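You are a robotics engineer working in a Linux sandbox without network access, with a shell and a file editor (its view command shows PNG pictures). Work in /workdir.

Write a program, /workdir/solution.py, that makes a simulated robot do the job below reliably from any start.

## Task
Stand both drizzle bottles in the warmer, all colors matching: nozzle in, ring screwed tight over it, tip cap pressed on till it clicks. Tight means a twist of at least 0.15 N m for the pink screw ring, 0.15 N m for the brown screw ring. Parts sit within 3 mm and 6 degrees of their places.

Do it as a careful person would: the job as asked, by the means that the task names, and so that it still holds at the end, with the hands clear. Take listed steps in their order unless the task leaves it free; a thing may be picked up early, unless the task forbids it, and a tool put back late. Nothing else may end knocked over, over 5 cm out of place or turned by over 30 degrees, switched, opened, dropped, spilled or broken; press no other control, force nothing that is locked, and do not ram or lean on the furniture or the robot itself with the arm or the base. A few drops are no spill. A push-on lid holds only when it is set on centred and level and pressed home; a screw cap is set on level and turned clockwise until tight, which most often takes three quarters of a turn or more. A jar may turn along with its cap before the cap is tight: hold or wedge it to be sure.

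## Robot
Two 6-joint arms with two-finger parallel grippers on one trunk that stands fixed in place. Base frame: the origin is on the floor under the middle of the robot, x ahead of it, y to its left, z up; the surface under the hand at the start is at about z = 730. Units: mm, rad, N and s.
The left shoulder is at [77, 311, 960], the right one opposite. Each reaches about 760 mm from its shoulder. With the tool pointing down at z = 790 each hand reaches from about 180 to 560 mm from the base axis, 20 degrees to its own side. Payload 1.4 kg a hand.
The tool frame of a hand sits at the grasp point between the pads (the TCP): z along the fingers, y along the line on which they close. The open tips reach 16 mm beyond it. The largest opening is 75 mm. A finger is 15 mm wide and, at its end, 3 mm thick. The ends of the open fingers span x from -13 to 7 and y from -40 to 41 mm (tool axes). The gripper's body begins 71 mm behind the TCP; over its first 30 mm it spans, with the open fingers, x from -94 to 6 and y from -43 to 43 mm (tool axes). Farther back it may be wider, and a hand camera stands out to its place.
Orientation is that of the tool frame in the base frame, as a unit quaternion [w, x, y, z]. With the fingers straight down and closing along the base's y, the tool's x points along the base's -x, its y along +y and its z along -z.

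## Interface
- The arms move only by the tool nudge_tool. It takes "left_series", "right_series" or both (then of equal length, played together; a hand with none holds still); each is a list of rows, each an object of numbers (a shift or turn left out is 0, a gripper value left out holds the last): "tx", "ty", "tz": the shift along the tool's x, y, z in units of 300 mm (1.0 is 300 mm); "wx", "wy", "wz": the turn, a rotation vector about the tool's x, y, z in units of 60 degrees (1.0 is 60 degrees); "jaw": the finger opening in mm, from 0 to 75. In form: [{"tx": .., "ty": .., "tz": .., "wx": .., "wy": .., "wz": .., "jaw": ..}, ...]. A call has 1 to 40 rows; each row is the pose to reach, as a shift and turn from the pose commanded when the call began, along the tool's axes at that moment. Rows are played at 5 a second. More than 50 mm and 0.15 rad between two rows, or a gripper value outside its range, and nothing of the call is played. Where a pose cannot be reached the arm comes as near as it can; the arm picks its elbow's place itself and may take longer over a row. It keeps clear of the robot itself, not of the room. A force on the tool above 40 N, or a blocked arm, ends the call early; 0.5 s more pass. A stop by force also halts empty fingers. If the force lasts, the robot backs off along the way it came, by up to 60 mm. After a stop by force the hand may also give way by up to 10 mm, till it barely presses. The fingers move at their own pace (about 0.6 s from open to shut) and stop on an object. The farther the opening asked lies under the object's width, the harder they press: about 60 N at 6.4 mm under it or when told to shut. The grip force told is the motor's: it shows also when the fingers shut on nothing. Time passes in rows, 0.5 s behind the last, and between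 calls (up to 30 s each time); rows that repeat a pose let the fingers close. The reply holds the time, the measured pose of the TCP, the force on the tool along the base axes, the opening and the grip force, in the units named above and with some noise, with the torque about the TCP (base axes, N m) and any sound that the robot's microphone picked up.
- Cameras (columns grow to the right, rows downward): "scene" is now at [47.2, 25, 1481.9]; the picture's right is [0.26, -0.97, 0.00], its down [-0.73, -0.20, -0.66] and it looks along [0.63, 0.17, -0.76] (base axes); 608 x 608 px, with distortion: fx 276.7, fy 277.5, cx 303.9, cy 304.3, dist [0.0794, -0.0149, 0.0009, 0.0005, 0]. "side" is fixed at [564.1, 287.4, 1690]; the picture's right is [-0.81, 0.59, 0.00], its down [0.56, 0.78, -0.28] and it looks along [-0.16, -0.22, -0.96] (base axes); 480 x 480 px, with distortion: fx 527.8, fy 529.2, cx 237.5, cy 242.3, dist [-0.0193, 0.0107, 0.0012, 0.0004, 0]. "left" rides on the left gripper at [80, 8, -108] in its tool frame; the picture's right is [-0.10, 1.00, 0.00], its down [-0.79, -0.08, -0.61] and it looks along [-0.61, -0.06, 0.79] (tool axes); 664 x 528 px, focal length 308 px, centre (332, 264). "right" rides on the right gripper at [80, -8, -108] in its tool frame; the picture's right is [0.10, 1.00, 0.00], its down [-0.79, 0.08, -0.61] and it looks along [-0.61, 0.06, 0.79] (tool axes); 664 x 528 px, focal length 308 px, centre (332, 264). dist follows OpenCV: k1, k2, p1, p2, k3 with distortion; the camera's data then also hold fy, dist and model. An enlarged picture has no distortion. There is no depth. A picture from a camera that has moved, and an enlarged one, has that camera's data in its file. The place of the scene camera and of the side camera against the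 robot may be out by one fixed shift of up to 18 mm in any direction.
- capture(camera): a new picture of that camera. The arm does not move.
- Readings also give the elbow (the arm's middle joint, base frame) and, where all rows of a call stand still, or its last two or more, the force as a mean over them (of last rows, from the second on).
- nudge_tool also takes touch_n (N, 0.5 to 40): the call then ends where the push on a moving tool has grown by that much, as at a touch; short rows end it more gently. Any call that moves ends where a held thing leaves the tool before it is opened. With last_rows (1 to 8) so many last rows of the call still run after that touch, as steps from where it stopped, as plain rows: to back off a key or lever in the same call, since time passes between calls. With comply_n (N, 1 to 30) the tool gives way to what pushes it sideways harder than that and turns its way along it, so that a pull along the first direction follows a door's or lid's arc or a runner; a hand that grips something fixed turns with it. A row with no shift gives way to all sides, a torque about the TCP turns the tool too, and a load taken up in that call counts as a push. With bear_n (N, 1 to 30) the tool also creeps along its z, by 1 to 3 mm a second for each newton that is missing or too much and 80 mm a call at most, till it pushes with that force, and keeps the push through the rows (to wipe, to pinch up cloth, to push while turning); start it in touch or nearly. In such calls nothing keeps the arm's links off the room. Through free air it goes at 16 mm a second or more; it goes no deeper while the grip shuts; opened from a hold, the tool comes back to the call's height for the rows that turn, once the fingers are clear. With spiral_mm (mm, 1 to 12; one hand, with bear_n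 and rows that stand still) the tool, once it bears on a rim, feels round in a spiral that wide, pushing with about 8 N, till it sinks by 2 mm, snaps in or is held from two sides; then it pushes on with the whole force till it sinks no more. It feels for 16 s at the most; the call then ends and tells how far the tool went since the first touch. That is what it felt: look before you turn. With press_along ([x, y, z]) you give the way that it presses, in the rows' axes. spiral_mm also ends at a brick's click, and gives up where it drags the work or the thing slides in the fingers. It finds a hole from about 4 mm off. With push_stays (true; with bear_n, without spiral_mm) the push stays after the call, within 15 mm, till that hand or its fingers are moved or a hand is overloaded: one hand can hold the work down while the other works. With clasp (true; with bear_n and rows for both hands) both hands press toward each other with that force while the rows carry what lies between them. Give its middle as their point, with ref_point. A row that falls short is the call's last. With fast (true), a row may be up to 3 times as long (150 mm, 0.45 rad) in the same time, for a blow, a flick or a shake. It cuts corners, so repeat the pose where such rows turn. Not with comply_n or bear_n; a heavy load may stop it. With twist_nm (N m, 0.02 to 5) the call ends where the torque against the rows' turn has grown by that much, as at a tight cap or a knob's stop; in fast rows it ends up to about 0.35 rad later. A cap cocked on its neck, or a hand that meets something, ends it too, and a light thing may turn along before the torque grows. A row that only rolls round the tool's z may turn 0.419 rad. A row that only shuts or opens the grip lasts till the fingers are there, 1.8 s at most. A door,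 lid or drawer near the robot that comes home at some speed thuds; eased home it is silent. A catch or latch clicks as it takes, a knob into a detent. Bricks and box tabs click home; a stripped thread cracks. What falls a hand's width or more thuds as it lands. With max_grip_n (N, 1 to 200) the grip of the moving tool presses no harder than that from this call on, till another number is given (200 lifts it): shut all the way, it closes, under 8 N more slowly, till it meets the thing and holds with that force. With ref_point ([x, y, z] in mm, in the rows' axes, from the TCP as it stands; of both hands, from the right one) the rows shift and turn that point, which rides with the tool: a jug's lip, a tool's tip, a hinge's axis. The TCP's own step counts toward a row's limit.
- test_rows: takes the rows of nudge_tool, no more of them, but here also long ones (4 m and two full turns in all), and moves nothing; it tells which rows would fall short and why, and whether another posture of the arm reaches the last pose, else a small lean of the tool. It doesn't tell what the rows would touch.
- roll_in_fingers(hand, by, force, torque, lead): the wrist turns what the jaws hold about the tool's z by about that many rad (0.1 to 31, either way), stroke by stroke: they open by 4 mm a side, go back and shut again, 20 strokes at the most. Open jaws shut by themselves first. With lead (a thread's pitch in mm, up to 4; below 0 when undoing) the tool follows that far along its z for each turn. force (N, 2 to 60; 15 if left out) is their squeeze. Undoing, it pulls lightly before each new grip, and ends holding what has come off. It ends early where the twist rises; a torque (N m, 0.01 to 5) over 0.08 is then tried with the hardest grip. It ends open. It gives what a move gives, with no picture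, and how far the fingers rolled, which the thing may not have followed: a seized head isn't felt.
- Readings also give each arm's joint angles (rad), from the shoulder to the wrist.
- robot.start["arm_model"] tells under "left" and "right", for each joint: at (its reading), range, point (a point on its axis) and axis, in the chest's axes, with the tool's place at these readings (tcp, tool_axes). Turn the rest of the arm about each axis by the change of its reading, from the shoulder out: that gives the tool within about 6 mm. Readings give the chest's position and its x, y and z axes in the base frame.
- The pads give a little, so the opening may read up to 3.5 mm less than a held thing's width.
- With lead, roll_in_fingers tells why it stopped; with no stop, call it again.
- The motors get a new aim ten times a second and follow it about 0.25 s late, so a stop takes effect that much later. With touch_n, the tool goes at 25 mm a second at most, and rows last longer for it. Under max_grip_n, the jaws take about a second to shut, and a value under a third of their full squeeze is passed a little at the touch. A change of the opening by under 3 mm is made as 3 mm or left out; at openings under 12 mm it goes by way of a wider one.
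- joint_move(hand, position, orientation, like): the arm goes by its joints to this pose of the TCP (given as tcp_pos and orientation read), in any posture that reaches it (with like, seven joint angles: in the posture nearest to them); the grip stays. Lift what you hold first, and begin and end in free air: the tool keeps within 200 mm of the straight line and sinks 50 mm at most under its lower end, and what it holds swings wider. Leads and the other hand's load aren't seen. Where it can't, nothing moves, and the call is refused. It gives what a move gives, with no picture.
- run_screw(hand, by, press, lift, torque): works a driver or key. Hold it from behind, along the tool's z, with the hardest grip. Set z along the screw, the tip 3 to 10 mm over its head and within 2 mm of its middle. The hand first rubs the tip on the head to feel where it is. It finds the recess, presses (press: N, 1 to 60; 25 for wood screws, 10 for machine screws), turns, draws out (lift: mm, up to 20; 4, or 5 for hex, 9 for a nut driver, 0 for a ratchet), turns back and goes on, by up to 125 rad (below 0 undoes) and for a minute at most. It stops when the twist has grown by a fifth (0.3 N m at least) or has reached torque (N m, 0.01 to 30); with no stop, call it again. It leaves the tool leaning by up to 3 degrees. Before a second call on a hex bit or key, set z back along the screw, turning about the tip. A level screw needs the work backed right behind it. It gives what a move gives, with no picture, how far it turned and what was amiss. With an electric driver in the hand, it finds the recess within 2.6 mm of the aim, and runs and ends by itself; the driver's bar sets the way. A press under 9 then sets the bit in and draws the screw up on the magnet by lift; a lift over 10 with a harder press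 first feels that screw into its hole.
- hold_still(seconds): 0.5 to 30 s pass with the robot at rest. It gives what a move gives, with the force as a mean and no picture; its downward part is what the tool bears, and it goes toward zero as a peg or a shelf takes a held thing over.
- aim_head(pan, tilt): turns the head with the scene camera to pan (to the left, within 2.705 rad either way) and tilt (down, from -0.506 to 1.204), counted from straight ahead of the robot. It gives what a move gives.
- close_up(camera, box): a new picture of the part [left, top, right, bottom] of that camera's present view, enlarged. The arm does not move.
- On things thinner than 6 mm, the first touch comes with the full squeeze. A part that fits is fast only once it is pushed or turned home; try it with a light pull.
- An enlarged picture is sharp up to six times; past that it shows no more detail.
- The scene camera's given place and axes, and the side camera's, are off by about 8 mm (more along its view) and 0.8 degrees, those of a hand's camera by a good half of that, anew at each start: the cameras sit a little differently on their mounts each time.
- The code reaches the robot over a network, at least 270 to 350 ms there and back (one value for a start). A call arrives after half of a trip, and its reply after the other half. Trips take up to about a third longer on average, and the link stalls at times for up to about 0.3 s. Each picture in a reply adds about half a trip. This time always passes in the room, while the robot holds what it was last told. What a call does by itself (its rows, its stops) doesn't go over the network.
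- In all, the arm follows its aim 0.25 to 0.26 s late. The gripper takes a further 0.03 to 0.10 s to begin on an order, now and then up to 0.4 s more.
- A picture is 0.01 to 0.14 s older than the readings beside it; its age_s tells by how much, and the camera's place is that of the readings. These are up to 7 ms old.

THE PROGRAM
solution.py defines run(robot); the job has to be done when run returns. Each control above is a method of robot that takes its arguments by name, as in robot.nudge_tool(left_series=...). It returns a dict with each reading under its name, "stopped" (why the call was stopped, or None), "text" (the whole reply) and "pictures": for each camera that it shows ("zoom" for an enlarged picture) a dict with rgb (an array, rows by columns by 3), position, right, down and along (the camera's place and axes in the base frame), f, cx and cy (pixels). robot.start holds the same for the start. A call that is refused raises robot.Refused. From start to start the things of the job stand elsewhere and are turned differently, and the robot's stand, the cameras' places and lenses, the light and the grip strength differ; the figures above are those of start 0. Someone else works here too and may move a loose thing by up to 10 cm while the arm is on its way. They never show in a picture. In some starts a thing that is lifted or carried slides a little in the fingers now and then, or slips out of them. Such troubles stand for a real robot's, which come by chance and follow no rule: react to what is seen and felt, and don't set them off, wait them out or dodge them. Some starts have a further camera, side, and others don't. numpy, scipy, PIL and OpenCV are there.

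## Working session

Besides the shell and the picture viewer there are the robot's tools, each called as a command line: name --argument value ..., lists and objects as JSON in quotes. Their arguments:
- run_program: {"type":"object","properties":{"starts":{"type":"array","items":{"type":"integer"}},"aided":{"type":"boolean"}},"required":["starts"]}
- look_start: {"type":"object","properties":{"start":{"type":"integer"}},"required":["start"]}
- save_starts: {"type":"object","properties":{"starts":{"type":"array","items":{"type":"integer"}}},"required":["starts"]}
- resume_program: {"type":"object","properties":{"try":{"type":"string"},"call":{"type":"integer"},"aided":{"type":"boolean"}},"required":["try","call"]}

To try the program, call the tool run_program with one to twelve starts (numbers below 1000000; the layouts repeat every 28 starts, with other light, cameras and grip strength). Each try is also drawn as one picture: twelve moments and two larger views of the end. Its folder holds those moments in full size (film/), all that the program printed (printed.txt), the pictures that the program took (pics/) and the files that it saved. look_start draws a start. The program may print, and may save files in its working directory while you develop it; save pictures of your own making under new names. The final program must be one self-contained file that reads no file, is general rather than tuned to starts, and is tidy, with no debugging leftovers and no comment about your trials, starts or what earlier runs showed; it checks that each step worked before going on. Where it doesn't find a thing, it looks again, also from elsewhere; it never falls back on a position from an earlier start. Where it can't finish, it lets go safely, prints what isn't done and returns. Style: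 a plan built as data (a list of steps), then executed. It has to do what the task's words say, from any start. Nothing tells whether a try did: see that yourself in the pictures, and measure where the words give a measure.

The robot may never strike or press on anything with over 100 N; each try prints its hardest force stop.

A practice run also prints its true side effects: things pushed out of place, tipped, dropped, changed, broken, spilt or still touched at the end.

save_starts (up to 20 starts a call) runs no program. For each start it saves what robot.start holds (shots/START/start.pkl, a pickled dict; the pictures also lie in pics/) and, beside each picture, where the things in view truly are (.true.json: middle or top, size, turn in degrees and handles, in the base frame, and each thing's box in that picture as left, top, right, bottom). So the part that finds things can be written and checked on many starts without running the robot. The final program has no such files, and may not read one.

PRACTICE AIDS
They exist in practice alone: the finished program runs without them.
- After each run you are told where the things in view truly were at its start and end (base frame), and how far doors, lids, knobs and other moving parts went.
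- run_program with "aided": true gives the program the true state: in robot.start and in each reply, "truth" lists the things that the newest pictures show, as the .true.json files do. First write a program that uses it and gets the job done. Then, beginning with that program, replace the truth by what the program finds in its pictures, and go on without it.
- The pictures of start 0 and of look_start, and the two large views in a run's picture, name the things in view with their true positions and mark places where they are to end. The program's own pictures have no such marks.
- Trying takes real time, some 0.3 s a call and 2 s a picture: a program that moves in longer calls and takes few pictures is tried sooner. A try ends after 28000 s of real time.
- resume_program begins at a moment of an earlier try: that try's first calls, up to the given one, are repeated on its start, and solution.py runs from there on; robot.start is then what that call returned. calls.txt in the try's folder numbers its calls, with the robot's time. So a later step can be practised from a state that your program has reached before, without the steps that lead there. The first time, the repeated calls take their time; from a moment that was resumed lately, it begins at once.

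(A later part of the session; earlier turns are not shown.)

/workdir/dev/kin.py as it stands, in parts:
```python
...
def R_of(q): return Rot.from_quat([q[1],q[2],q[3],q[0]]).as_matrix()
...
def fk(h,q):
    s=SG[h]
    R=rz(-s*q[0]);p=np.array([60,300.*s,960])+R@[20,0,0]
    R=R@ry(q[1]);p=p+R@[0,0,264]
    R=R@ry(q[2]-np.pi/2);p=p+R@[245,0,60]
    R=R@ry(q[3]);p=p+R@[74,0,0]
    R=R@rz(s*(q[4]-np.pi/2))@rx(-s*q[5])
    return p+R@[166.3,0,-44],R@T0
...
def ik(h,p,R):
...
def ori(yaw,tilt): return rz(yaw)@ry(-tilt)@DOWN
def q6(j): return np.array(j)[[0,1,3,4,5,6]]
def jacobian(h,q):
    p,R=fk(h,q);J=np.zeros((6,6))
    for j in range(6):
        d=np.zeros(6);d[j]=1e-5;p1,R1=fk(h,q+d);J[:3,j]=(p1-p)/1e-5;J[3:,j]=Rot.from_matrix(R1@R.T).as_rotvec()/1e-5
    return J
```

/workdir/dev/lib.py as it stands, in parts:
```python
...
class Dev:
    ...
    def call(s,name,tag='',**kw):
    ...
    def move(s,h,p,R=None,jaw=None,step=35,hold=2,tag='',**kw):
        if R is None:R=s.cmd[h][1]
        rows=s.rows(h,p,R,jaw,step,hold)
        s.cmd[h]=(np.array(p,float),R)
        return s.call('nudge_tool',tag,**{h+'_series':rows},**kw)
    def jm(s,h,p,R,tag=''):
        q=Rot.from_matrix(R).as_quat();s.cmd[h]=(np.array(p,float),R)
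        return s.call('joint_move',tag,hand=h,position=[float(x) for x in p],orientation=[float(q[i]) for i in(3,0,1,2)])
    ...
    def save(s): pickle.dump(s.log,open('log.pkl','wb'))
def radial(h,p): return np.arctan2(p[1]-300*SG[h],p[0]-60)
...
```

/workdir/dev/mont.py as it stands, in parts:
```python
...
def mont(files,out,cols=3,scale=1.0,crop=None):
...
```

View /workdir/start0/pics/000_scene.png

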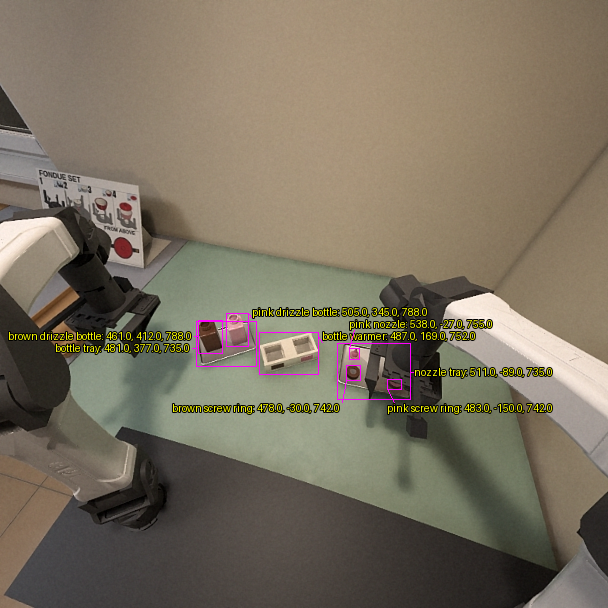

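```bash
cd /workdir; cat > solution.py <<'EOF'
import sys;sys.path.insert(0,'/workdir/dev')
from lib import *
def run(robot):
    D=Dev(robot);h='left'
    p=np.array([400,120,860.]);R=ori(radial(h,p),.4)
    D.jm(h,p,R);D.move(h,p,R,hold=3,jaw=20)
    q=ik(h,p,R)
    for d in [4]*10+[-4]*16+[2]*22+[-10]*5+[10]*5:
        q=q+d*1e-3;D.move(h,*fk(h,q),hold=1,tag='step')
    D.call('hold_still','wait',seconds=5)
    p=np.array([360,60,775.]);R=ori(radial(h,p),.3)
    D.move(h,p,R,jaw=0,hold=3)
    for z in range(770,715,-4):
        p[2]=z;D.move(h,p,R,hold=2,tag='press')
    p[2]=790;D.move(h,p,R,hold=3,tag='up')
    p[2]=730;D.move(h,p,R,hold=0,step=4,tag='touch',touch_n=4)
    D.move(h,p,R,hold=3,tag='still')
    for i in range(8):
        p[2]+=5;D.move(h,p,R,hold=2,tag='rise')
    D.save()
    open('texts.txt','w').write(D.last['text'])
EOF
```

```text
(no output)
```

run_program --starts '[0,3]'

```text
start 0: the program ran to its end; ended at 123 s after 87 calls; force stops 0; side effects: none; picture: runs/008_start0/film.png
truly, at the start (base frame, mm): bottle warmer middle [487.0, 169.0, 752.0], turned 123.0 degrees; pink drizzle bottle middle [505.0, 345.0, 788.0], turned -54.0 degrees; pink nozzle middle [538.0, -27.0, 755.0], turned 92.0 degrees; brown drizzle bottle middle [461.0, 412.0, 788.0], turned -54.0 degrees; brown nozzle middle [481.0, -90.0, 755.0], turned 92.0 degrees; pink screw ring middle [483.0, -150.0, 742.0], turned 92.0 degrees; pink tip cap middle [543.0, -87.0, 745.0], turned 92.0 degrees; brown screw ring middle [478.0, -30.0, 742.0], turned 92.0 degrees; brown tip cap middle [543.0, -147.0, 745.0], turned 92.0 degrees; nozzle tray middle [511.0, -89.0, 735.0], turned -88.0 degrees; bottle tray middle [481.0, 377.0,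 735.0], turned -54.0 degrees
truly, at the end (base frame, mm): bottle warmer middle [487.0, 169.0, 752.0], turned 123.0 degrees; pink drizzle bottle middle [505.0, 345.0, 788.0], turned -54.0 degrees; pink nozzle middle [538.0, -27.0, 755.0], turned 92.0 degrees; brown drizzle bottle middle [461.0, 412.0, 788.0], turned -54.0 degrees; brown nozzle middle [481.0, -90.0, 755.0], turned 92.0 degrees; pink screw ring middle [483.0, -150.0, 742.0], turned 92.0 degrees; pink tip cap middle [543.0, -87.0, 745.0], turned 92.0 degrees; brown screw ring middle [478.0, -30.0, 742.0], turned 92.0 degrees; brown tip cap middle [543.0, -147.0, 745.0], turned 92.0 degrees; nozzle tray middle [511.0, -89.0, 735.0], turned -88.0 degrees; bottle tray middle [481.0, 377.0, 735.0], turned -54.0 degrees

start 3: the program ran to its end; ended at 122 s after 87 calls; force stops 0; side effects: none; picture: runs/008_start3/film.png
truly, at the start (base frame, mm): bottle warmer middle [507.0, 165.0, 752.0], turned 179.0 degrees; pink drizzle bottle middle [532.0, 377.0, 788.0], turned -91.0 degrees; pink nozzle middle [528.0, -49.0, 755.0], turned 87.0 degrees; brown drizzle bottle middle [539.0, 457.0, 788.0], turned -91.0 degrees; brown nozzle middle [465.0, -106.0, 755.0], turned 87.0 degrees; pink screw ring middle [462.0, -166.0, 742.0], turned 87.0 degrees; pink tip cap middle [527.0, -109.0, 745.0], turned 87.0 degrees; brown screw ring middle [468.0, -46.0, 742.0], turned 87.0 degrees; brown tip cap middle [522.0, -168.0, 745.0], turned 87.0 degrees; nozzle tray middle [495.0, -107.0, 735.0], turned -93.0 degrees; bottle tray middle [533.0, 417.0, 735.0], turned -91.0 degrees
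truly, at the end (base frame, mm): bottle warmer middle [507.0, 165.0, 752.0], turned 179.0 degrees; pink drizzle bottle middle [532.0, 377.0, 788.0], turned -91.0 degrees; pink nozzle middle [528.0, -49.0, 755.0], turned 87.0 degrees; brown drizzle bottle middle [539.0, 457.0, 788.0], turned -91.0 degrees; brown nozzle middle [465.0, -106.0, 755.0], turned 87.0 degrees; pink screw ring middle [462.0, -166.0, 742.0], turned 87.0 degrees; pink tip cap middle [527.0, -109.0, 745.0], turned 87.0 degrees; brown screw ring middle [468.0, -46.0, 742.0], turned 87.0 degrees; brown tip cap middle [522.0, -168.0, 745.0], turned 87.0 degrees; nozzle tray middle [495.0, -107.0, 735.0], turned -93.0 degrees; bottle tray middle [533.0, 417.0, 735.0], turned -91.0 degrees
```

```bash
cd /workdir; cat > dev/t.py <<'EOF'
import sys;sys.path.insert(0,'dev')
from lib import *
import matplotlib
EOF
python3 dev/t.py 2>&1 | tail -1
cat > dev/t.py <<'EOF'
import sys;sys.path.insert(0,'dev')
from lib import *
np.set_printoptions(precision=1,suppress=True,linewidth=200)
for run in sys.argv[1:]:
    L=pickle.load(open(f'runs/{run}/log.pkl','rb'));h='left';q0=None
    for e in L:
        qc=ik(h,*e['cmd'][h]);q=q6(e['read']['left_joint angles']);q0=q if q0 is None else q0
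        if e['tag'] in('step','wait'): print(e['tag'],((qc-q)*1e3).round().astype(int),'dq',((q-ql)*1e3).round().astype(int),np.array(e['read']['left_ft_force']))
        else: print(e['tag'],((qc-q)*1e3).round().astype(int),e['cmd'][h][0],np.array(e['read']['left_tcp_pos']),np.array(e['read']['left_ft_force']),e['read'].get('left_mean force'),np.array(e['read']['left_moment']).tolist(),e['stopped'])
        ql=q
EOF
python3 dev/t.py 008_start0; cat runs/008_start0/texts.txt; cat runs/008_start0/dbg.txt
```

```text
ModuleNotFoundError: No module named 'matplotlib'
 [ 0 11  9 -5  0  2] [400. 120. 860.] [402.9 118.9 866.5] [ 0.9 -0.6  0.9] None [0.04, 0.07, 0.02] None
 [-2 11  5 -5 -2  2] [400. 120. 860.] [401.6 118.9 865.2] [-0.3  0.6  1.2] [-0.29, 0.11, 0.8] [0.02, 0.0, 0.0] None
step [ 2  8  7 -1  4  6] dq [ 0  7  2  0 -2  0] [-0.1 -0.3  0.5]
step [ 5 11  8  1  6  5] dq [1 1 3 2 2 5] [0.4 0.7 1.1]
step [ 7 11 10  3 10  9] dq [2 4 2 2 0 0] [-0.4  1.  -0.4]
step [ 7 10  7  4 11  6] dq [4 5 7 3 3 7] [ 0.5 -0.4 -0.3]
step [1 9 9 4 8 4] dq [10  5  2  4  7  6] [0.  1.3 0.6]
step [ 1 11  8  7  8  1] dq [4 2 5 1 4 7] [0.8 0.5 0.6]
step [-2  8  9  2  6 -2] dq [7 7 3 9 6 7] [1.6 0.1 0.9]
step [ 2  8 11  1 10  2] dq [0 4 2 5 0 0] [0.5 0.  0.3]
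step [ 5 11 12  5 10  6] dq [1 1 3 0 4 0] [-0.8 -0.7  1.3]
step [3 6 9 3 9 5] dq [6 9 7 6 5 5] [-0.3 -0.1  0.1]
step [ 1  4  5 -1  3  3] dq [-2 -2  0  0  2 -2] [-0.2  0.1 -0.3]
step [ 2  0  1 -5  1 -1] dq [-5  0  0  0 -2  0] [-1.1 -0.2 -0.8]
step [-2 -4 -3 -5 -3 -5] dq [ 0  0  0 -4  0  0] [ 0.5 -1.  -0.2]
step [-2 -8 -7 -6 -5 -2] dq [-4  0  0 -3 -2 -7] [ 0.5  0.  -1. ]
step [ -4 -11 -11  -3  -9  -6] dq [-2 -1  0 -7  0  0] [ 0.4 -0.3 -0.8]
step [ -3 -15 -14  -7  -6  -5] dq [-5  0 -1  0 -7 -5] [-2.  -0.6 -1.2]
step [ -5 -15  -9  -5  -9  -5] dq [-2 -4 -9 -6 -1 -4] [-0.1 -0.6 -0.4]
step [ -6 -16 -10  -6 -11  -8] dq [-3 -3 -3 -3 -2 -1] [ 0.8 -0.7 -1.1]
step [ -3 -14  -7  -3  -6  -5] dq [-7 -6 -7 -7 -9 -7] [ 0.8 -1.4 -0.8]
step [ -5 -17  -7  -9  -7  -9] dq [-2 -1 -4  2 -3  0] [-1.2 -0.4 -0.7]
step [ -2 -17  -9  -7  -6  -4] dq [-7 -4 -2 -6 -5 -9] [-0.2  0.2 -1.5]
step [ -4 -18  -5  -8  -6  -5] dq [-2 -3 -8 -3 -4 -3] [-2.  0.  0.]
step [ -7 -20  -3  -5 -10  -9] dq [-1 -2 -6 -7  0  0] [ 0.  -0.3 -0.9]
step [ -7 -17  -6  -6 -11  -7] dq [-4 -7 -1 -3 -3 -6] [-1.  -1.2 -1.3]
step [ -6 -16  -3  -6  -9  -6] dq [-5 -5 -7 -4 -6 -5] [ 0.8 -0.2 -1.8]
step [ -5 -20  -1 -10  -8  -7] dq [-5  0 -6  0 -5 -3] [ 0.3 -1.1 -0.9]
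step [ -3 -18   2  -3  -8  -5] dq [ 0  0 -1 -5  2  0] [ 0.9 -0.1  0.1]
step [ -2 -16   4  -1  -6  -3] dq [1 0 0 0 0 0] [ 1.1  0.  -0.3]
step [  0 -12   5  -1  -2  -1] dq [ 0 -2  1  2 -2  0] [ 1.6 -0.7  0.3]
step [  0 -12   8   0  -2   1] dq [ 2  2 -1  1  2  0] [ 0.8 -0.1  0.5]
step [  0 -10   9   2   0   3] dq [2 0 1 0 0 0] [ 2.1 -1.   0.6]
step [ 2 -8  9 -3  2  5] dq [0 0 2 7 0 0] [ 0.1 -0.4 -0.3]
step [ 2 -6 11 -1  4  7] dq [2 0 0 0 0 0] [ 1.5 -0.2  0.1]
step [ 3 -4 13  1  6  1] dq [1 0 0 0 0 8] [ 0.7  0.8 -0.5]
step [ 3 -2 15 -1  6  4] dq [ 2  0  0  4  2 -1] [ 0.3  0.2 -0.5]
step [ 3  0 13  1  8  5] dq [2 0 4 0 0 1] [ 1.8 -0.2  0.5]
step [ 3  2 15  2  9  3] dq [2 0 0 1 1 4] [1.  0.3 0.6]
step [ 4  4 12  0  9  5] dq [1 0 5 4 2 0] [ 0.2 -0.1 -0.5]
step [2 6 9 0 7 2] dq [4 0 5 2 4 5] [-0.2  0.6  0.5]
step [2 7 7 1 8 2] dq [2 1 4 1 1 2] [-1.6  0.6  0.8]
step [ 4  9  6  3 10  4] dq [0 0 3 0 0 0] [ 0.3 -0.1  0.1]
step [ 1 11  6  1  5  6] dq [5 0 2 4 7 0] [-0.4  0.6  0.6]
step [ 3 11  6  3  8  5] dq [ 0  2  2  0 -1  3] [ 1.3 -0.2  0. ]
step [ 5 11  8  5 10  7] dq [0 2 0 0 0 0] [-0.1 -0.2  0.4]
step [4 6 9 2 9 4] dq [3 7 1 5 3 5] [1.5 1.  0.1]
step [ 6  8  7  4 11  6] dq [0 0 4 0 0 0] [0.1 0.9 0.5]
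step [ 2 10  4  2  6  8] dq [6 0 5 4 7 0] [1.1 0.  0.6]
step [ 3 10  1  4  8  6] dq [1 2 5 0 0 4] [ 0.3 -0.2  0.4]
step [-2  2 -9 -6  0 -2] dq [-5 -2  0  0 -2 -2] [-1.3  0.1  0.1]
step [-5 -8 -9 -7 -3 -3] dq [ -7   0 -10  -9  -7  -9] [-0.2 -0.4 -0.3]
step [ -3 -13  -8  -6  -5  -3] dq [-12  -5 -11 -11  -8 -10] [ 1.  -0.4 -0.8]
step [ -2 -17  -6 -11  -8  -3] dq [-11  -6 -12  -5  -7 -10] [-0.2  0.2 -0.9]
step [ -7 -15  -2  -7 -11  -7] dq [ -5 -12 -14 -14  -7  -6] [ 0.8 -0.2 -1. ]
step [-1 -5  6  3  1  3] dq [ 4  0  2  0 -2  0] [ 2.4 -0.2  0.9]
step [ 4  3 13  7  4  2] dq [ 5  2  3  6  7 11] [ 0.7 -0.2  1.3]
step [ 5 10  5  7  7  5] dq [ 9  3 18 10  7  7] [-1.4  1.5  0.3]
step [ 5 11 10 10  7  7] dq [10  9  5  7 10  8] [ 0.3 -0.1  1.4]
step [ 6  9 11  3  8  6] dq [ 9 12  9 17  9 11] [-0.5  0.9  1. ]
wait [4 7 9 3 8 6] dq [2 2 2 0 0 0] [0.7 0.2 0.7]
 [  5   8  -9 -10  -7  -7] [360.  60. 775.] [357.7  65.  775.2] [-1.9  1.3  0.1] [-1.5, 1.35, -0.05] [0.02, -0.01, 0.04] None
press [  5   6  -5 -12  -7  -7] [360.  60. 770.] [358.4  64.5 770.9] [-1.5  0.9 -0.2] [-0.79, 0.9, 0.53] [0.03, -0.01, -0.01] None
press [  5   6  -2 -14  -7  -7] [360.  60. 766.] [359.3  63.9 767.5] [-0.7  0.6  1.8] [-0.37, 0.69, 0.13] [0.03, 0.06, -0.01] None
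press [  5   9   1 -15  -7  -7] [360.  60. 762.] [360.5  62.6 765.4] [-0.1  1.   0.2] [-0.43, 0.16, 0.85] [0.04, 0.01, 0.04] None
press [  3   8   3 -12  -7  -7] [360.  60. 758.] [361.2  62.  761.5] [-0.5  1.1  0.6] [-0.51, 0.43, 0.7] [0.03, 0.0, 0.0] None
press [  3   8   6 -15  -7  -7] [360.  60. 754.] [361.8  61.2 757.5] [-2.2  1.4  0.5] [-0.38, 0.72, 0.32] [-0.02, 0.01, 0.02] None
press [  3   8   8 -17  -7  -7] [360.  60. 750.] [362.1  60.9 754.2] [-1.3 -0.4  0.2] [-0.48, 0.38, 1.09] [0.03, 0.01, 0.02] None
press [  1  12  10 -18  -7  -7] [360.  60. 746.] [362.7  60.  751.7] [-0.1 -1.1  0.8] [-0.01, 0.13, 0.87] [0.03, 0.02, 0.01] None
press [  3  18  11 -24  -7  -7] [360.  60. 742.] [363.2  59.9 750.5] [-0.7  1.8  5.6] [-0.95, 1.44, 5.01] [-0.01, 0.01, 0.03] None
press [  3  29  13 -36  -7  -7] [360.  60. 738.] [363.2  59.9 750.2] [-1.5  2.6  7.2] [-1.34, 1.76, 7.54] [0.03, 0.02, 0.01] None
press [  1  39  14 -47  -7  -7] [360.  60. 734.] [363.   59.7 749.7] [-1.8  2.6 10.7] [-2.04, 2.5, 10.44] [0.02, 0.05, -0.01] None
press [  3  50  15 -59  -7  -7] [360.  60. 730.] [363.1  59.7 749.5] [-3.2  2.5 11.5] [-2.39, 2.3, 12.62] [0.06, 0.08, 0.05] None
press [  3  60  15 -72  -7  -7] [360.  60. 726.] [363.   59.7 749.2] [-3.   3.  15.2] [-3.68, 3.37, 14.41] [0.11, 0.07, -0.01] None
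press [  1  72  16 -83  -7  -7] [360.  60. 722.] [362.8  59.4 748.9] [-3.7  3.7 17.4] [-3.99, 4.02, 16.66] [0.08, 0.13, 0.01] None
press [  1  82  16 -95  -7  -7] [360.  60. 718.] [362.8  59.4 748.6] [-4.4  4.  20.3] [-4.05, 3.61, 20.13] [0.09, 0.12, 0.03] None
up [  1 -14 -12   6  -7  -5] [360.  60. 790.] [355.9  64.6 782.6] [-0.5  0.8 -1.6] [0.18, 0.52, -0.93] [-0.02, 0.0, -0.01] None
touch [  1  54  15 -59  -9  -7] [360.  60. 730.] [363.7  59.1 750.8] [-0.2 -0.1  0.4] None [0.0, -0.02, 0.0] stopped in row 13 (left hand): the force on the tool changed by as much as was asked; the commanded pose now lies on the row's line, as far along as the tool got
still [  1  54  15 -59  -9  -7] [360.  60. 730.] [363.7  59.  750.7] [ 0.3 -0.2  0.9] [-0.23, 0.04, 0.52] [0.0, -0.01, 0.01] None
rise [  1  41  14 -48  -9  -7] [360.  60. 735.] [363.6  59.4 751.1] [-0.5  0.  -0.4] [-0.12, -0.06, -0.81] [-0.03, -0.01, 0.0] None
rise [  3  31  12 -53  -9  -5] [360.  60. 740.] [360.   62.1 752.1] [ 1.4  0.9 -1.7] [0.15, -0.33, -1.34] [-0.02, -0.01, -0.02] None
rise [  1  33  10 -51  -9  -7] [360.  60. 745.] [360.1  61.5 757.6] [ 0.2  0.9 -0.5] [-0.11, -0.04, -1.41] [0.02, -0.02, 0.0] None
rise [  1  33  10 -49  -9  -7] [360.  60. 750.] [359.5  61.8 762.5] [ 0.1 -0.2 -0.5] [0.48, -0.06, -1.16] [0.0, -0.04, -0.03] None
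rise [  0  34   8 -52  -9  -5] [360.  60. 755.] [358.6  62.6 767.2] [ 0.1  0.5 -1. ] [0.22, 0.22, -1.52] [-0.01, -0.06, 0.01] None
rise [  1  32  11 -53  -9  -5] [360.  60. 760.] [359.1  62.3 772.5] [ 0.   0.2 -0.2] [-0.19, 0.05, -1.26] [0.03, -0.03, -0.01] None
rise [  1  31  11 -54  -7  -5] [360.  60. 765.] [359.1  63.  777.5] [ 0.4  0.1 -1.1] [-0.05, 0.14, -1.22] [0.0, -0.03, 0.01] None
rise [  1  30  14 -54  -7  -5] [360.  60. 770.] [359.3  62.2 782.4] [ 0.2  0.6 -1.4] [0.69, -0.11, -1.31] [-0.03, -0.02, 0.01] None
clock: 123.2
left_tcp_pos: [359.3, 62.2, 782.4]
left_orientation: [0.138, 0.324, 0.935, -0.044]
left_ft_force: [0.2, 0.6, -1.4]
left_mean force: [0.69, -0.11, -1.31]
left_moment: [-0.03, -0.02, 0.01]
left_opening: 0.0
left_grasp_force: 46.2
left_joint angles: [0.674, 0.557, 0.0, 1.934, 0.36, 1.578, 0.005]
left_elbow: [185.0, 199.9, 1183.9]
right_tcp_pos: [317.4, -100.3, 963.6]
right_orientation: [0.0, -0.003, 1.0, 0.008]
right_ft_force: [-0.1, -0.9, -0.3]
right_mean force: [0.06, 0.12, 0.13]
right_moment: [0.01, 0.03, 0.02]
right_opening: 75.0
right_grasp_force: 0.1
right_joint angles: [0.579, 0.337, 0.0, 1.496, 1.3, 1.557, 0.574]
right_elbow: [150.1, -241.0, 1208.9]
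left joints allow a turn about the tool's z of: [2.094, -2.094]
chest position: [-0.0, 0.0, 959.8]
chest axes: [[1.0, 0.0, 0.0], [0.0, 1.0, 0.0], [0.0, 0.0, 1.0]]
head pan, tilt: [0.262, 0.857]    nudge_tool touch stopped in row 13 (left hand): the force on the tool changed by as much as was asked; the commanded pose now lies on the row's line, as far along as the tool got {'stopped in row 13 (left hand)': "the force on the tool changed by as much as was asked; the commanded pose now lies on the row's line, as far along as the tool got"}
```

```bash
cd /workdir; cat dev/mont.py; ls shots/0 shots/0/pics 2>/dev/null| head -30; python3 - <<'EOF'
import pickle,numpy as np,json,glob
for s in range(0,40,3):
    d=pickle.load(open(f'shots/{s}/start.pkl','rb'))
    f=glob.glob(f'shots/{s}/**/*side.true.json',recursive=True)
    t=json.load(open(f[0])) if f else None
    print(s,d['chest position'],d['head pan, tilt'],d['left_tcp_pos'],d['right_tcp_pos'])
print(json.dumps(t)[:900])
EOF
```

```text
import sys,cv2,numpy as np
def mont(files,out,cols=3,scale=1.0,crop=None):
    ims=[]
    for f in files:
        im=cv2.imread(f) if isinstance(f,str) else f
        if crop: im=im[crop[1]:crop[3],crop[0]:crop[2]]
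        if scale!=1: im=cv2.resize(im,None,fx=scale,fy=scale,interpolation=cv2.INTER_AREA if scale<1 else cv2.INTER_CUBIC)
        if isinstance(f,str): cv2.putText(im,'/'.join(f.split('/')[-3:]),(3,12),0,0.4,(0,255,255),1)
        ims.append(im)
    h=max(i.shape[0] for i in ims); w=max(i.shape[1] for i in ims)
    rows=(len(ims)+cols-1)//cols
    M=np.zeros((rows*h,cols*w,3),np.uint8)
    for k,i in enumerate(ims): M[k//cols*h:k//cols*h+i.shape[0],k%cols*w:k%cols*w+i.shape[1]]=i
    cv2.imwrite(out,M)
if __name__=='__main__':
    mont(sys.argv[4:],sys.argv[1],int(sys.argv[2]),float(sys.argv[3]))
shots/0:
pics
start.pkl

shots/0/pics:
000_left.json
000_left.png
000_left.true.json
000_right.json
000_right.png
000_right.true.json
000_scene.json
000_scene.png
000_scene.true.json
000_side.json
000_side.png
000_side.true.json
0 [-0.0, 0.0, 959.8] [0.262, 0.857] [262.3, 461.6, 998.0] [317.4, -100.2, 963.6]
3 [0.3, -0.0, 960.0] [0.347, 1.108] [264.4, 455.9, 961.2] [303.7, -139.0, 984.1]
6 [-0.1, 0.2, 960.0] [0.401, 0.97] [352.5, 181.3, 963.4] [319.4, -106.2, 963.2]
9 [0.1, -0.1, 960.0] [0.25, 1.023] [270.5, 53.3, 963.6] [287.3, -168.6, 1004.5]
12 [-0.0, -0.0, 960.2] [0.311, 1.005] [358.1, 177.2, 964.5] [345.4, -183.1, 964.8]
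15 [0.0, 0.1, 960.0] [0.257, 0.988] [300.3, 145.6, 1001.8] [309.5, -123.9, 1005.4]
18 [0.1, 0.1, 960.1] [0.295, 0.99] [296.2, 159.8, 1013.3] [350.9, -183.4, 961.9]
21 [0.1, 0.0, 960.0] [0.236, 0.805] [262.5, 465.8, 961.0] [305.4, -134.8, 963.1]
24 [-0.0, 0.1, 960.0] [0.119, 1.108] [287.8, 421.5, 959.8] [338.2, -203.8, 985.7]
27 [-0.1, 0.0, 959.8] [0.412, 1.114] [257.3, 470.1, 960.4] [316.7, -113.6, 963.2]
30 [0.0, -0.0, 960.0] [0.36, 0.908] [257.6, 465.7, 961.3] [350.5, -180.4, 963.3]
33 [0.0, 0.0, 959.9] [0.344, 0.833] [266.4, 457.4, 981.7] [311.6, -118.0, 963.4]
36 [0.0, 0.0, 960.1] [0.314, 0.913] [262.8, 467.4, 987.8] [299.2, -144.7, 962.6]
39 [0.1, 0.0, 960.1] [0.3, 0.845] [268.4, 451.3, 1010.6] [375.3, -204.5, 963.2]
{"time_s": 0.0, "things": [{"name": "bottle warmer", "centre": [512.0, 120.0, 752.0], "size": [164.0, 74.0, 45.0], "yaw": -78.0, "tilt": 0, "foot_top_z": [730.0, 775.0], "box": [224, 270, 323, 363]}, {"name": "pink drizzle bottle", "centre": [537.0, 285.0, 788.0], "size": [48.0, 48.0, 108.0], "yaw": -83.0, "tilt": 0, "foot_top_z": [734.0, 842.0], "box": [342, 262, 388, 306]}, {"name": "pink nozzle", "centre": [550.0, -40.0, 755.0], "size": [30.0, 30.0, 43.0], "yaw": 93.0, "tilt": 0, "foot_top_z": [734.0, 777.0], "box": [193, 368, 211, 386]}, {"name": "brown drizzle bottle", "centre": [532.0, 365.0, 788.0], "size": [48.0, 48.0, 108.0], "yaw": -83.0, "tilt": 0, "foot_top_z": [734.0, 842.0], "box": [378, 240, 426, 285]}, {"name": "brown nozzle", "centre": [493.0, -103.0, 755.0], "size": [30.0, 30.0, 43.0], "yaw": 93.0, "tilt": 0, "foot_top_z": [734.0, 777.0], "box": [147, 355, 164, 373]}, {
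```

```bash
cd /workdir; python3 - <<'EOF'
import sys;sys.path.insert(0,'dev')
import pickle,numpy as np,cv2
from mont import mont
ims=[]
for s in (1,4,7,9,12,17,20,23,26,30,33,38):
    d=pickle.load(open(f'shots/{s}/start.pkl','rb'))
    ims.append(cv2.cvtColor(d['pictures']['right']['rgb'],cv2.COLOR_RGB2BGR))
mont(ims,'dev/m1.png',4,.7)
EOF
```

```text
(no output)
```

View /workdir/dev/m1.png

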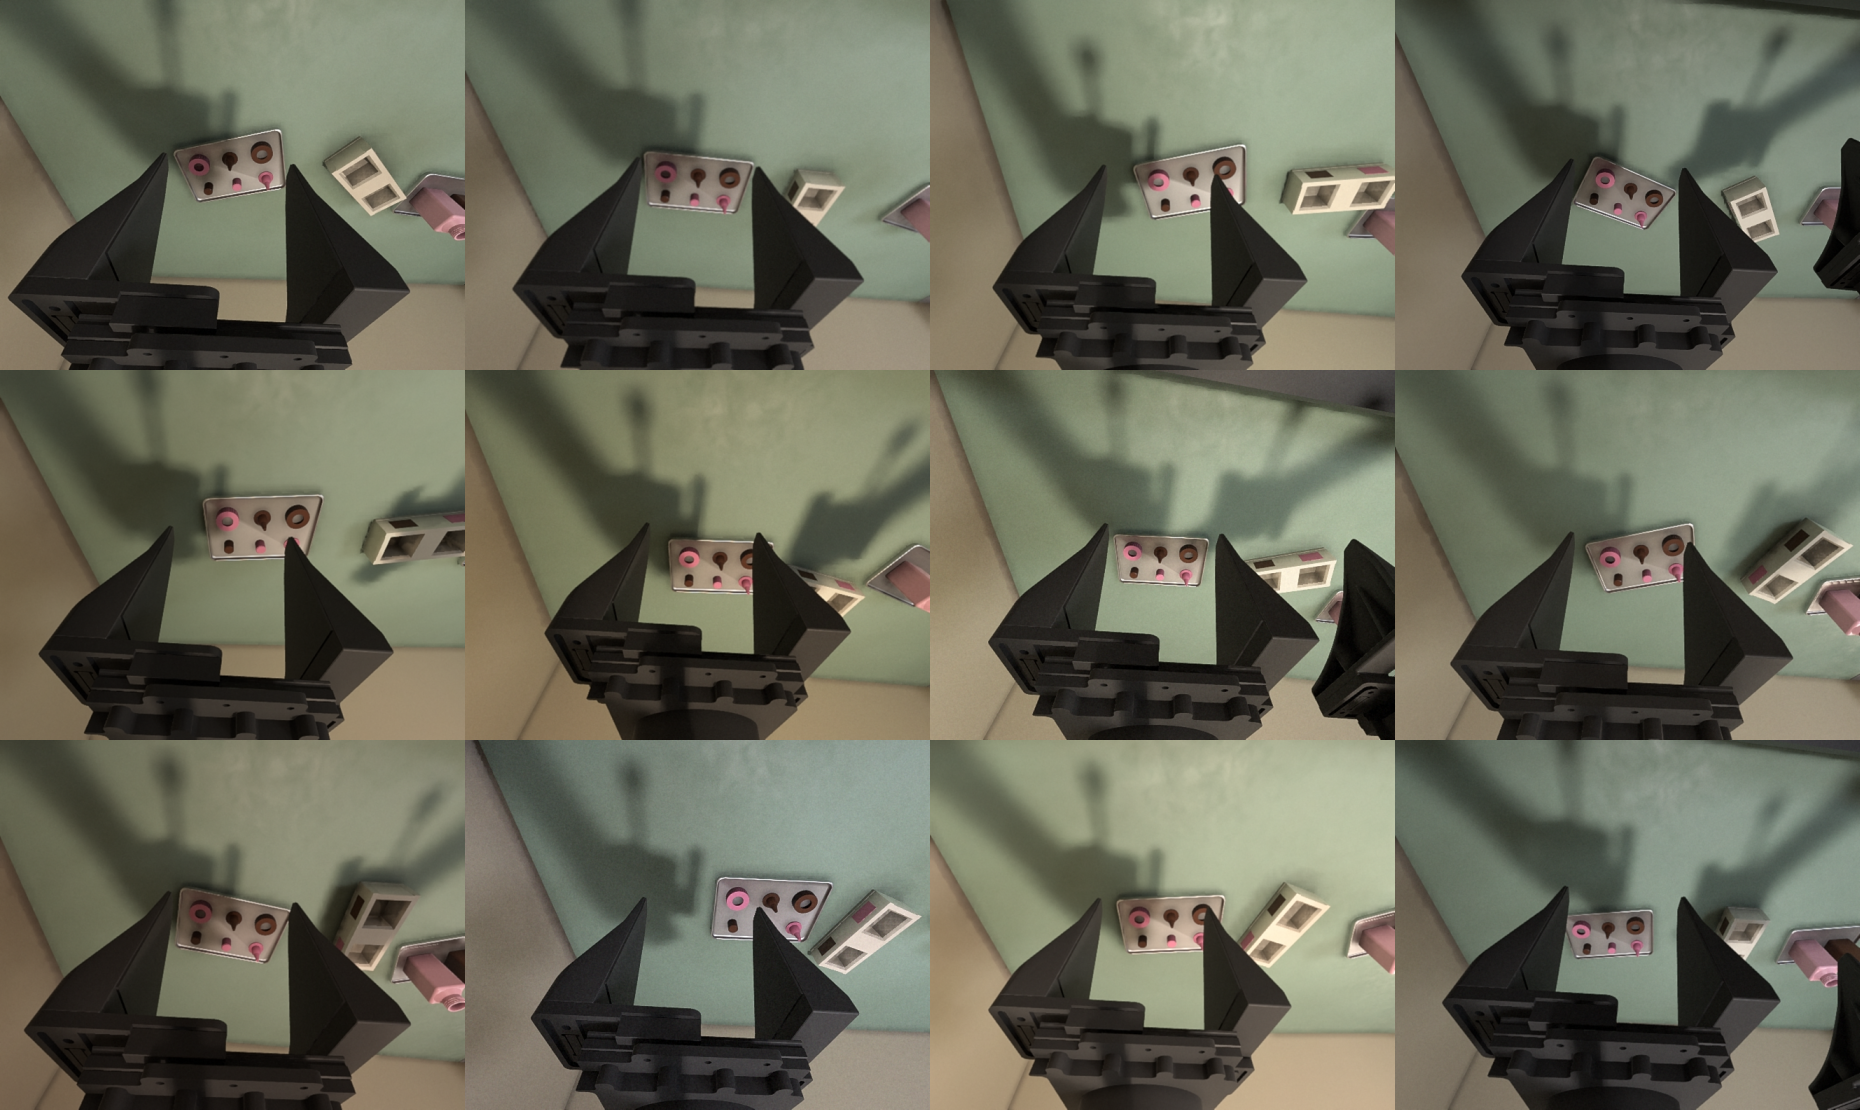

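```bash
cd /workdir; python3 - <<'EOF'
import sys;sys.path.insert(0,'dev')
import pickle,numpy as np,cv2
from mont import mont
ims=[]
for run,ks in(('006_start0',(0,3)),('006_start3',(1,4)),('006_start14',(2,5))):
    L=pickle.load(open(f'runs/{run}/log.pkl','rb'));Z=[e for e in L if e['tag']=='viewz']
    for k in ks: ims.append(cv2.cvtColor(Z[k]['pictures']['zoom']['rgb'],cv2.COLOR_RGB2BGR))
mont(ims,'dev/m1.png',3,.95)
EOF
cat > dev/t2.py <<'EOF'
import sys;sys.path.insert(0,'dev')
from lib import *
np.set_printoptions(precision=2,suppress=True,linewidth=200)
for run in('008_start0','008_start3'):
    L=pickle.load(open(f'runs/{run}/log.pkl','rb'));h='left';X=[];Y=[]
    for e in L:
        if e['tag'] in('touch','still','rise'):continue
        r=e['read'];q=ik(h,np.array(r['left_tcp_pos']),R_of(r['left_orientation']));qc=ik(h,*e['cmd'][h]);J=jacobian(h,q);J[:3]/=1000
        tau=-J.T@np.r_[r.get('left_mean force',r['left_ft_force']),r['left_moment']]
        X.append(qc-q);Y.append(tau)
    X=np.array(X);Y=np.array(Y)
    print(run)
    for j in range(6):
        c=np.polyfit(X[:,j],Y[:,j],1);print(j,c,np.std(Y[:,j]-np.polyval(c,X[:,j])).round(3),X[:,j].std().round(4))
EOF
python3 dev/t2.py; python3 dev/t.py 008_start3 | tail -28 | cut -c1-150
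```

```text
008_start0
0 [23.04  0.03] 0.195 0.0036
1 [54.52  0.11] 0.527 0.0191
2 [35.   -0.01] 0.371 0.008
3 [11.53  0.05] 0.202 0.0189
4 [-1.74 -0.02] 0.09 0.0074
5 [3.01 0.01] 0.033 0.0055
008_start3
0 [8.27 0.05] 0.164 0.0034
1 [53.03  0.06] 0.495 0.0194
2 [43.39 -0.03] 0.309 0.0069
3 [9.68 0.  ] 0.165 0.0191
4 [-1.02 -0.02] 0.075 0.0079
5 [3.88 0.01] 0.03 0.0065
step [ 3  7 13  4  6  6] dq [12 16  7 13 16 12] [-0.1  0.8 -0.1]
wait [ 3  7 11  4  6  6] dq [0 0 2 0 0 0] [-0.2  1.2  0.7]
 [  1  13  -6  -7  -7 -12] [360.  60. 775.] [359.6  61.6 778.7] [-1.2  0.9  0.7] [-1.96, 1.35, 0.55] [-0.03, 0.03, 0.03] None
press [  0  11  -2 -15  -7 -12] [360.  60. 770.] [358.9  62.  773.5] [-0.6  1.2  0.8] [-1.01, 1.19, 0.78] [-0.02, 0.02, 0.03] None
press [  0  13   1 -16  -7 -10] [360.  60. 766.] [359.7  61.3 770.8] [-0.4 -1.   0.5] [-0.43, 0.98, 0.96] [0.05, 0.06, 0.04] None
press [  0  15   4 -15  -7 -10] [360.  60. 762.] [361.2  60.2 767.7] [-0.3  0.7  0.3] [0.28, -0.07, 1.15] [0.05, 0.03, 0.02] None
press [  1  12   6 -16  -7  -9] [360.  60. 758.] [361.5  60.1 763.1] [ 0.4 -0.6  1.9] [-0.3, 0.04, 1.49] [0.01, 0.03, 0.04] None
press [  0  13   8 -15  -7  -9] [360.  60. 754.] [362.3  59.3 759.9] [-0.4  0.7  0.3] [-0.43, 0.09, 1.03] [0.03, -0.01, 0.04] None
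press [  1  13   6 -16  -7  -9] [360.  60. 750.] [362.1  59.5 756. ] [-0.1  0.8  1.4] [-0.01, 0.16, 1.13] [0.01, 0.02, 0.04] None
press [  0  12   8 -18  -7  -9] [360.  60. 746.] [361.9  59.4 751.9] [ 0.2 -0.1 -0.8] [0.1, 0.23, 0.95] [0.04, 0.01, 0.0] None
press [  1  20   9 -24  -7  -9] [360.  60. 742.] [362.6  59.4 750.5] [-0.4  1.3  5.8] [-0.41, 0.58, 5.42] [0.01, 0.03, 0.03] None
press [  0  31  11 -36  -7  -9] [360.  60. 738.] [362.4  59.2 750.2] [0.6 1.9 6.9] [-1.36, 1.47, 7.0] [-0.01, 0.03, 0.04] None
press [  0  41  12 -47  -7  -9] [360.  60. 734.] [362.3  59.2 749.8] [-1.8  0.8  9. ] [-1.74, 1.45, 9.53] [0.06, 0.09, 0.02] None
press [  0  52  13 -59  -7  -9] [360.  60. 730.] [362.2  59.2 749.5] [-2.3  2.7 11.9] [-2.61, 2.41, 11.76] [0.05, 0.11, 0.05] None
press [  0  62  11 -71  -7  -9] [360.  60. 726.] [362.4  59.2 749.3] [-2.8  2.2 14.4] [-3.13, 2.77, 14.29] [0.07, 0.09, 0.03] None
press [  0  74  12 -83  -9  -9] [360.  60. 722.] [362.4  59.2 748.9] [-3.3  3.5 16.8] [-3.52, 3.67, 17.11] [0.13, 0.1, 0.04] None
press [  0  83  12 -93  -9  -9] [360.  60. 718.] [362.4  59.2 748.5] [-5.1  4.6 19.3] [-4.61, 3.62, 19.2] [0.1, 0.15, 0.03] None
up [  1 -14 -10   6  -7  -7] [360.  60. 790.] [357.   63.6 783.1] [ 0.1 -0.4 -2.3] [-0.03, 0.32, -1.0] [0.0, -0.04, 0.03] None
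touch [  1  55  15 -63  -9  -7] [360.  60. 730.] [363.3  59.3 751. ] [ 1.1 -0.4  1.4] None [0.03, -0.01, 0.02] stopped in row 13 (left hand): the forc
still [  1  54  15 -63  -9  -7] [360.  60. 730.] [363.3  59.2 751. ] [-0.7  0.1  1. ] [-0.13, 0.16, 0.57] [0.02, -0.01, -0.01] None
rise [  1  41  14 -51  -9  -7] [360.  60. 735.] [362.9  59.5 751.4] [ 0.5  0.  -0.5] [0.27, -0.17, -1.02] [-0.02, -0.02, 0.01] None
rise [  1  34  12 -51  -9  -7] [360.  60. 740.] [361.   61.  753.4] [ 0.3 -0.8 -0.9] [0.44, -0.12, -1.38] [-0.02, 0.0, 0.04] None
rise [  1  33  12 -51  -9  -7] [360.  60. 745.] [360.2  61.9 757.8] [ 0.3  0.3 -1.2] [-0.03, 0.08, -1.19] [-0.01, -0.01, 0.01] None
rise [  1  34  10 -54  -9  -7] [360.  60. 750.] [359.4  62.6 762.8] [ 0.1  0.2 -0.8] [0.39, -0.01, -1.37] [-0.01, -0.03, -0.01] None
rise [  3  34  10 -54  -7  -7] [360.  60. 755.] [360.1  62.6 768. ] [-0.8  1.6 -0.5] [-0.58, 0.34, -1.23] [-0.03, -0.04, -0.01] None
rise [  3  30  11 -52  -9  -7] [360.  60. 760.] [359.6  62.9 771.8] [ 0.3 -0.3 -1.3] [-0.11, 0.61, -1.36] [0.0, -0.03, -0.01] None
rise [  3  31  13 -54  -7  -7] [360.  60. 765.] [359.4  63.  777.3] [ 0.  -0.3 -0.4] [0.03, -0.17, -1.43] [-0.03, 0.02, 0.03] None
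rise [  3  28  16 -55  -7  -7] [360.  60. 770.] [359.9  62.6 782.7] [-0.3  0.9 -1.1] [0.29, -0.35, -1.34] [0.0, 0.0, 0.0] None
```

View /workdir/dev/m1.png

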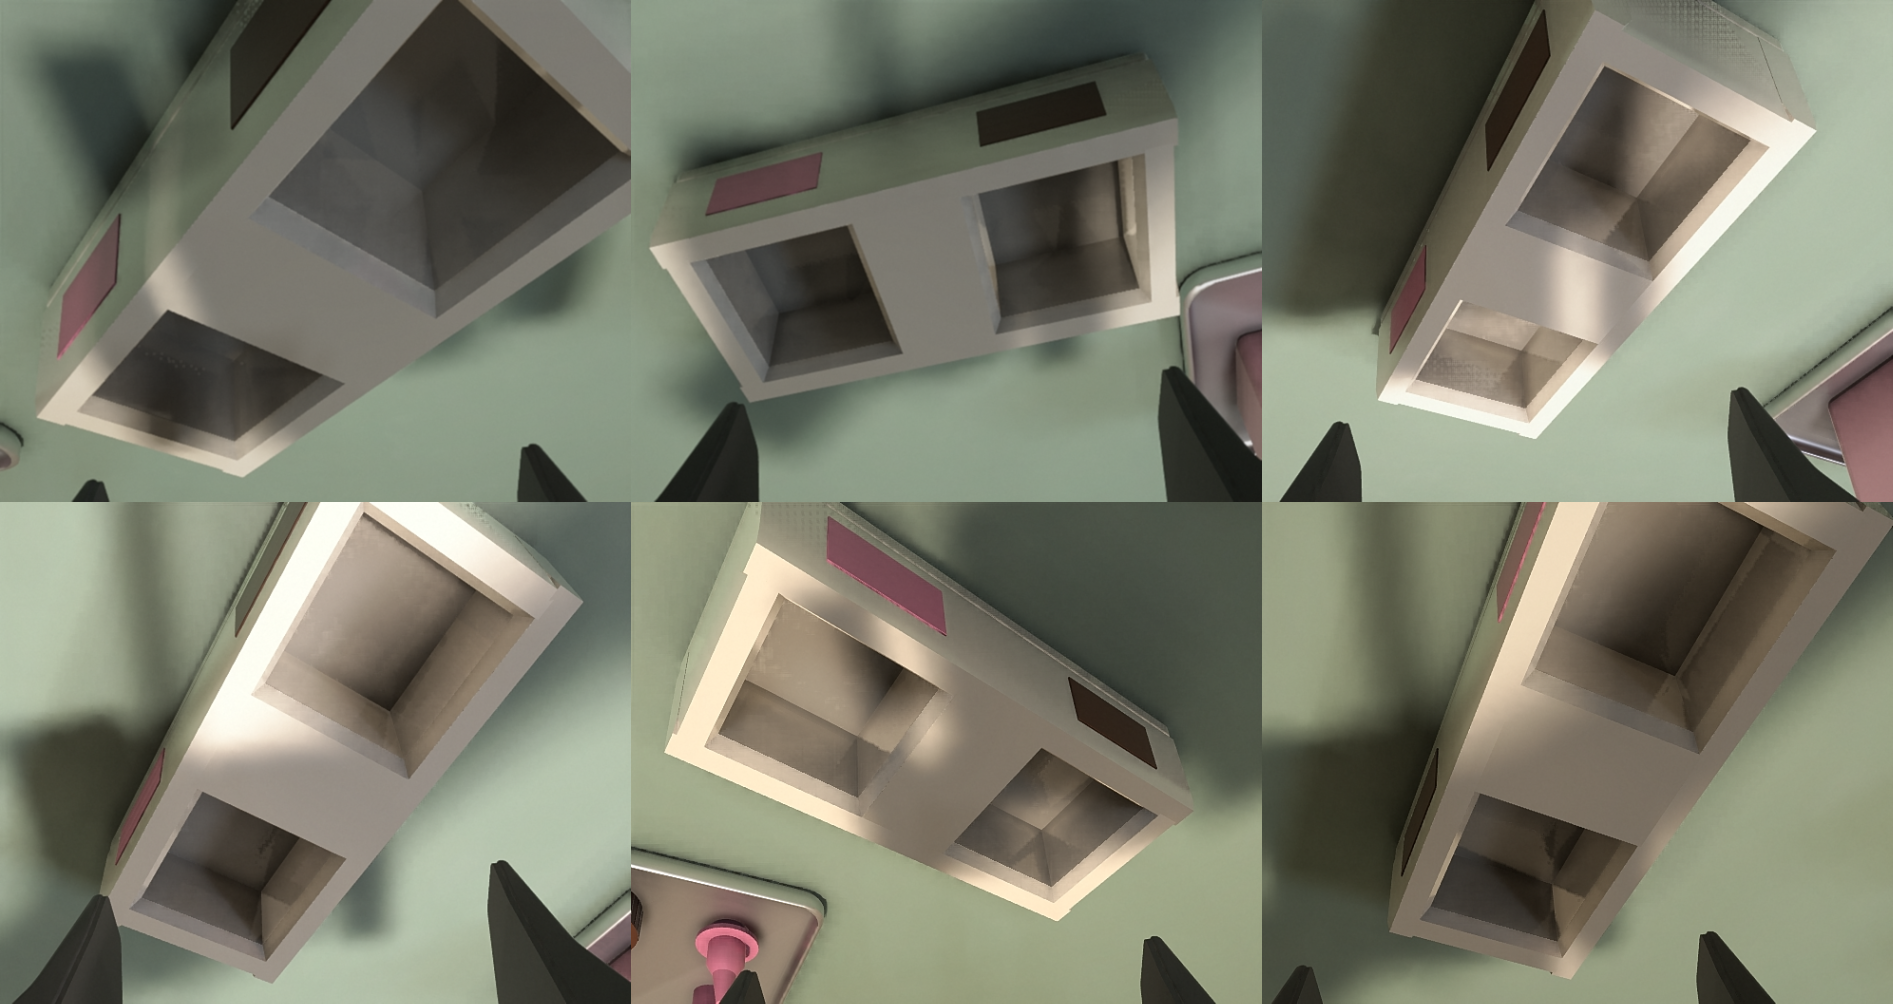

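```bash
cd /workdir; cat > dev/t3.py <<'EOF'
import sys;sys.path.insert(0,'dev')
import pickle,numpy as np,cv2,json
from mont import mont
np.set_printoptions(precision=2,suppress=True,linewidth=200)
S={};tab=[]
for s in range(40):
    d=pickle.load(open(f'shots/{s}/start.pkl','rb'))
    for cam in('left','right','scene'):
        rgb=cv2.GaussianBlur(d['pictures'][cam]['rgb'].astype(np.float32),(0,0),.7);L=np.log(rgb+6);C=np.dstack([L[...,0]-L[...,1],L[...,2]-L[...,1]])
        ref=np.median(C[20:200,200:460].reshape(-1,2),0) if cam!='scene' else None
        if ref is None: continue
        tab.append(ref);C=C-ref
        x=C[20:200,250:410].reshape(-1,2)
        for t in json.load(open(f'shots/{s}/pics/000_{cam}.true.json'))['things']:
            l,u,r,b=t['box'];c=C[max(u,0):b,max(l,0):r].reshape(-1,2);g=rgb[max(u,0):b,max(l,0):r].reshape(-1,3)
            if len(c)<100 or min(l,u)<=0 or r>=663:continue
            k=c[:,0]>np.percentile(c[:,0],75)
            if 'tray' in t['name'] or 'warmer' in t['name']: k=(c[:,0]>np.percentile(c[:,0],50))&(c[:,0]<np.percentile(c[:,0],75))
            if g[k].mean()<40 and 'brown' not in t['name']:continue
            S.setdefault(t['name'],[]).append(np.r_[np.median(c[k],0),np.median(g[k][:,1])])
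print('table',np.percentile(tab,[0,10,50,90,100],axis=0).T)
for k,v in S.items(): print(k,len(v),*np.percentile(v,[0,10,50,90,100],axis=0).T)
ims=[]
for s in (1,9,12,17,30,38):
    d=pickle.load(open(f'shots/{s}/start.pkl','rb'))
    for cam in('left','right'):
        rgb=cv2.GaussianBlur(d['pictures'][cam]['rgb'].astype(np.float32),(0,0),.7);L=np.log(rgb+6);C=np.dstack([L[...,0]-L[...,1],L[...,2]-L[...,1]])
        C-=np.median(C[20:200,200:460].reshape(-1,2),0)
        ims.append(cv2.applyColorMap(np.clip(C[...,0]*255/1.0+25,0,255).astype(np.uint8),cv2.COLORMAP_TURBO))
mont(ims,'dev/m1.png',4,.7)
EOF
python3 dev/t3.py
```

```text
Traceback (most recent call last):
  File "/workdir/dev/t3.py", line 15, in <module>
    l,u,r,b=t['box'];c=C[max(u,0):b,max(l,0):r].reshape(-1,2);g=rgb[max(u,0):b,max(l,0):r].reshape(-1,3)
            ~^^^^^^^
KeyError: 'box'
```

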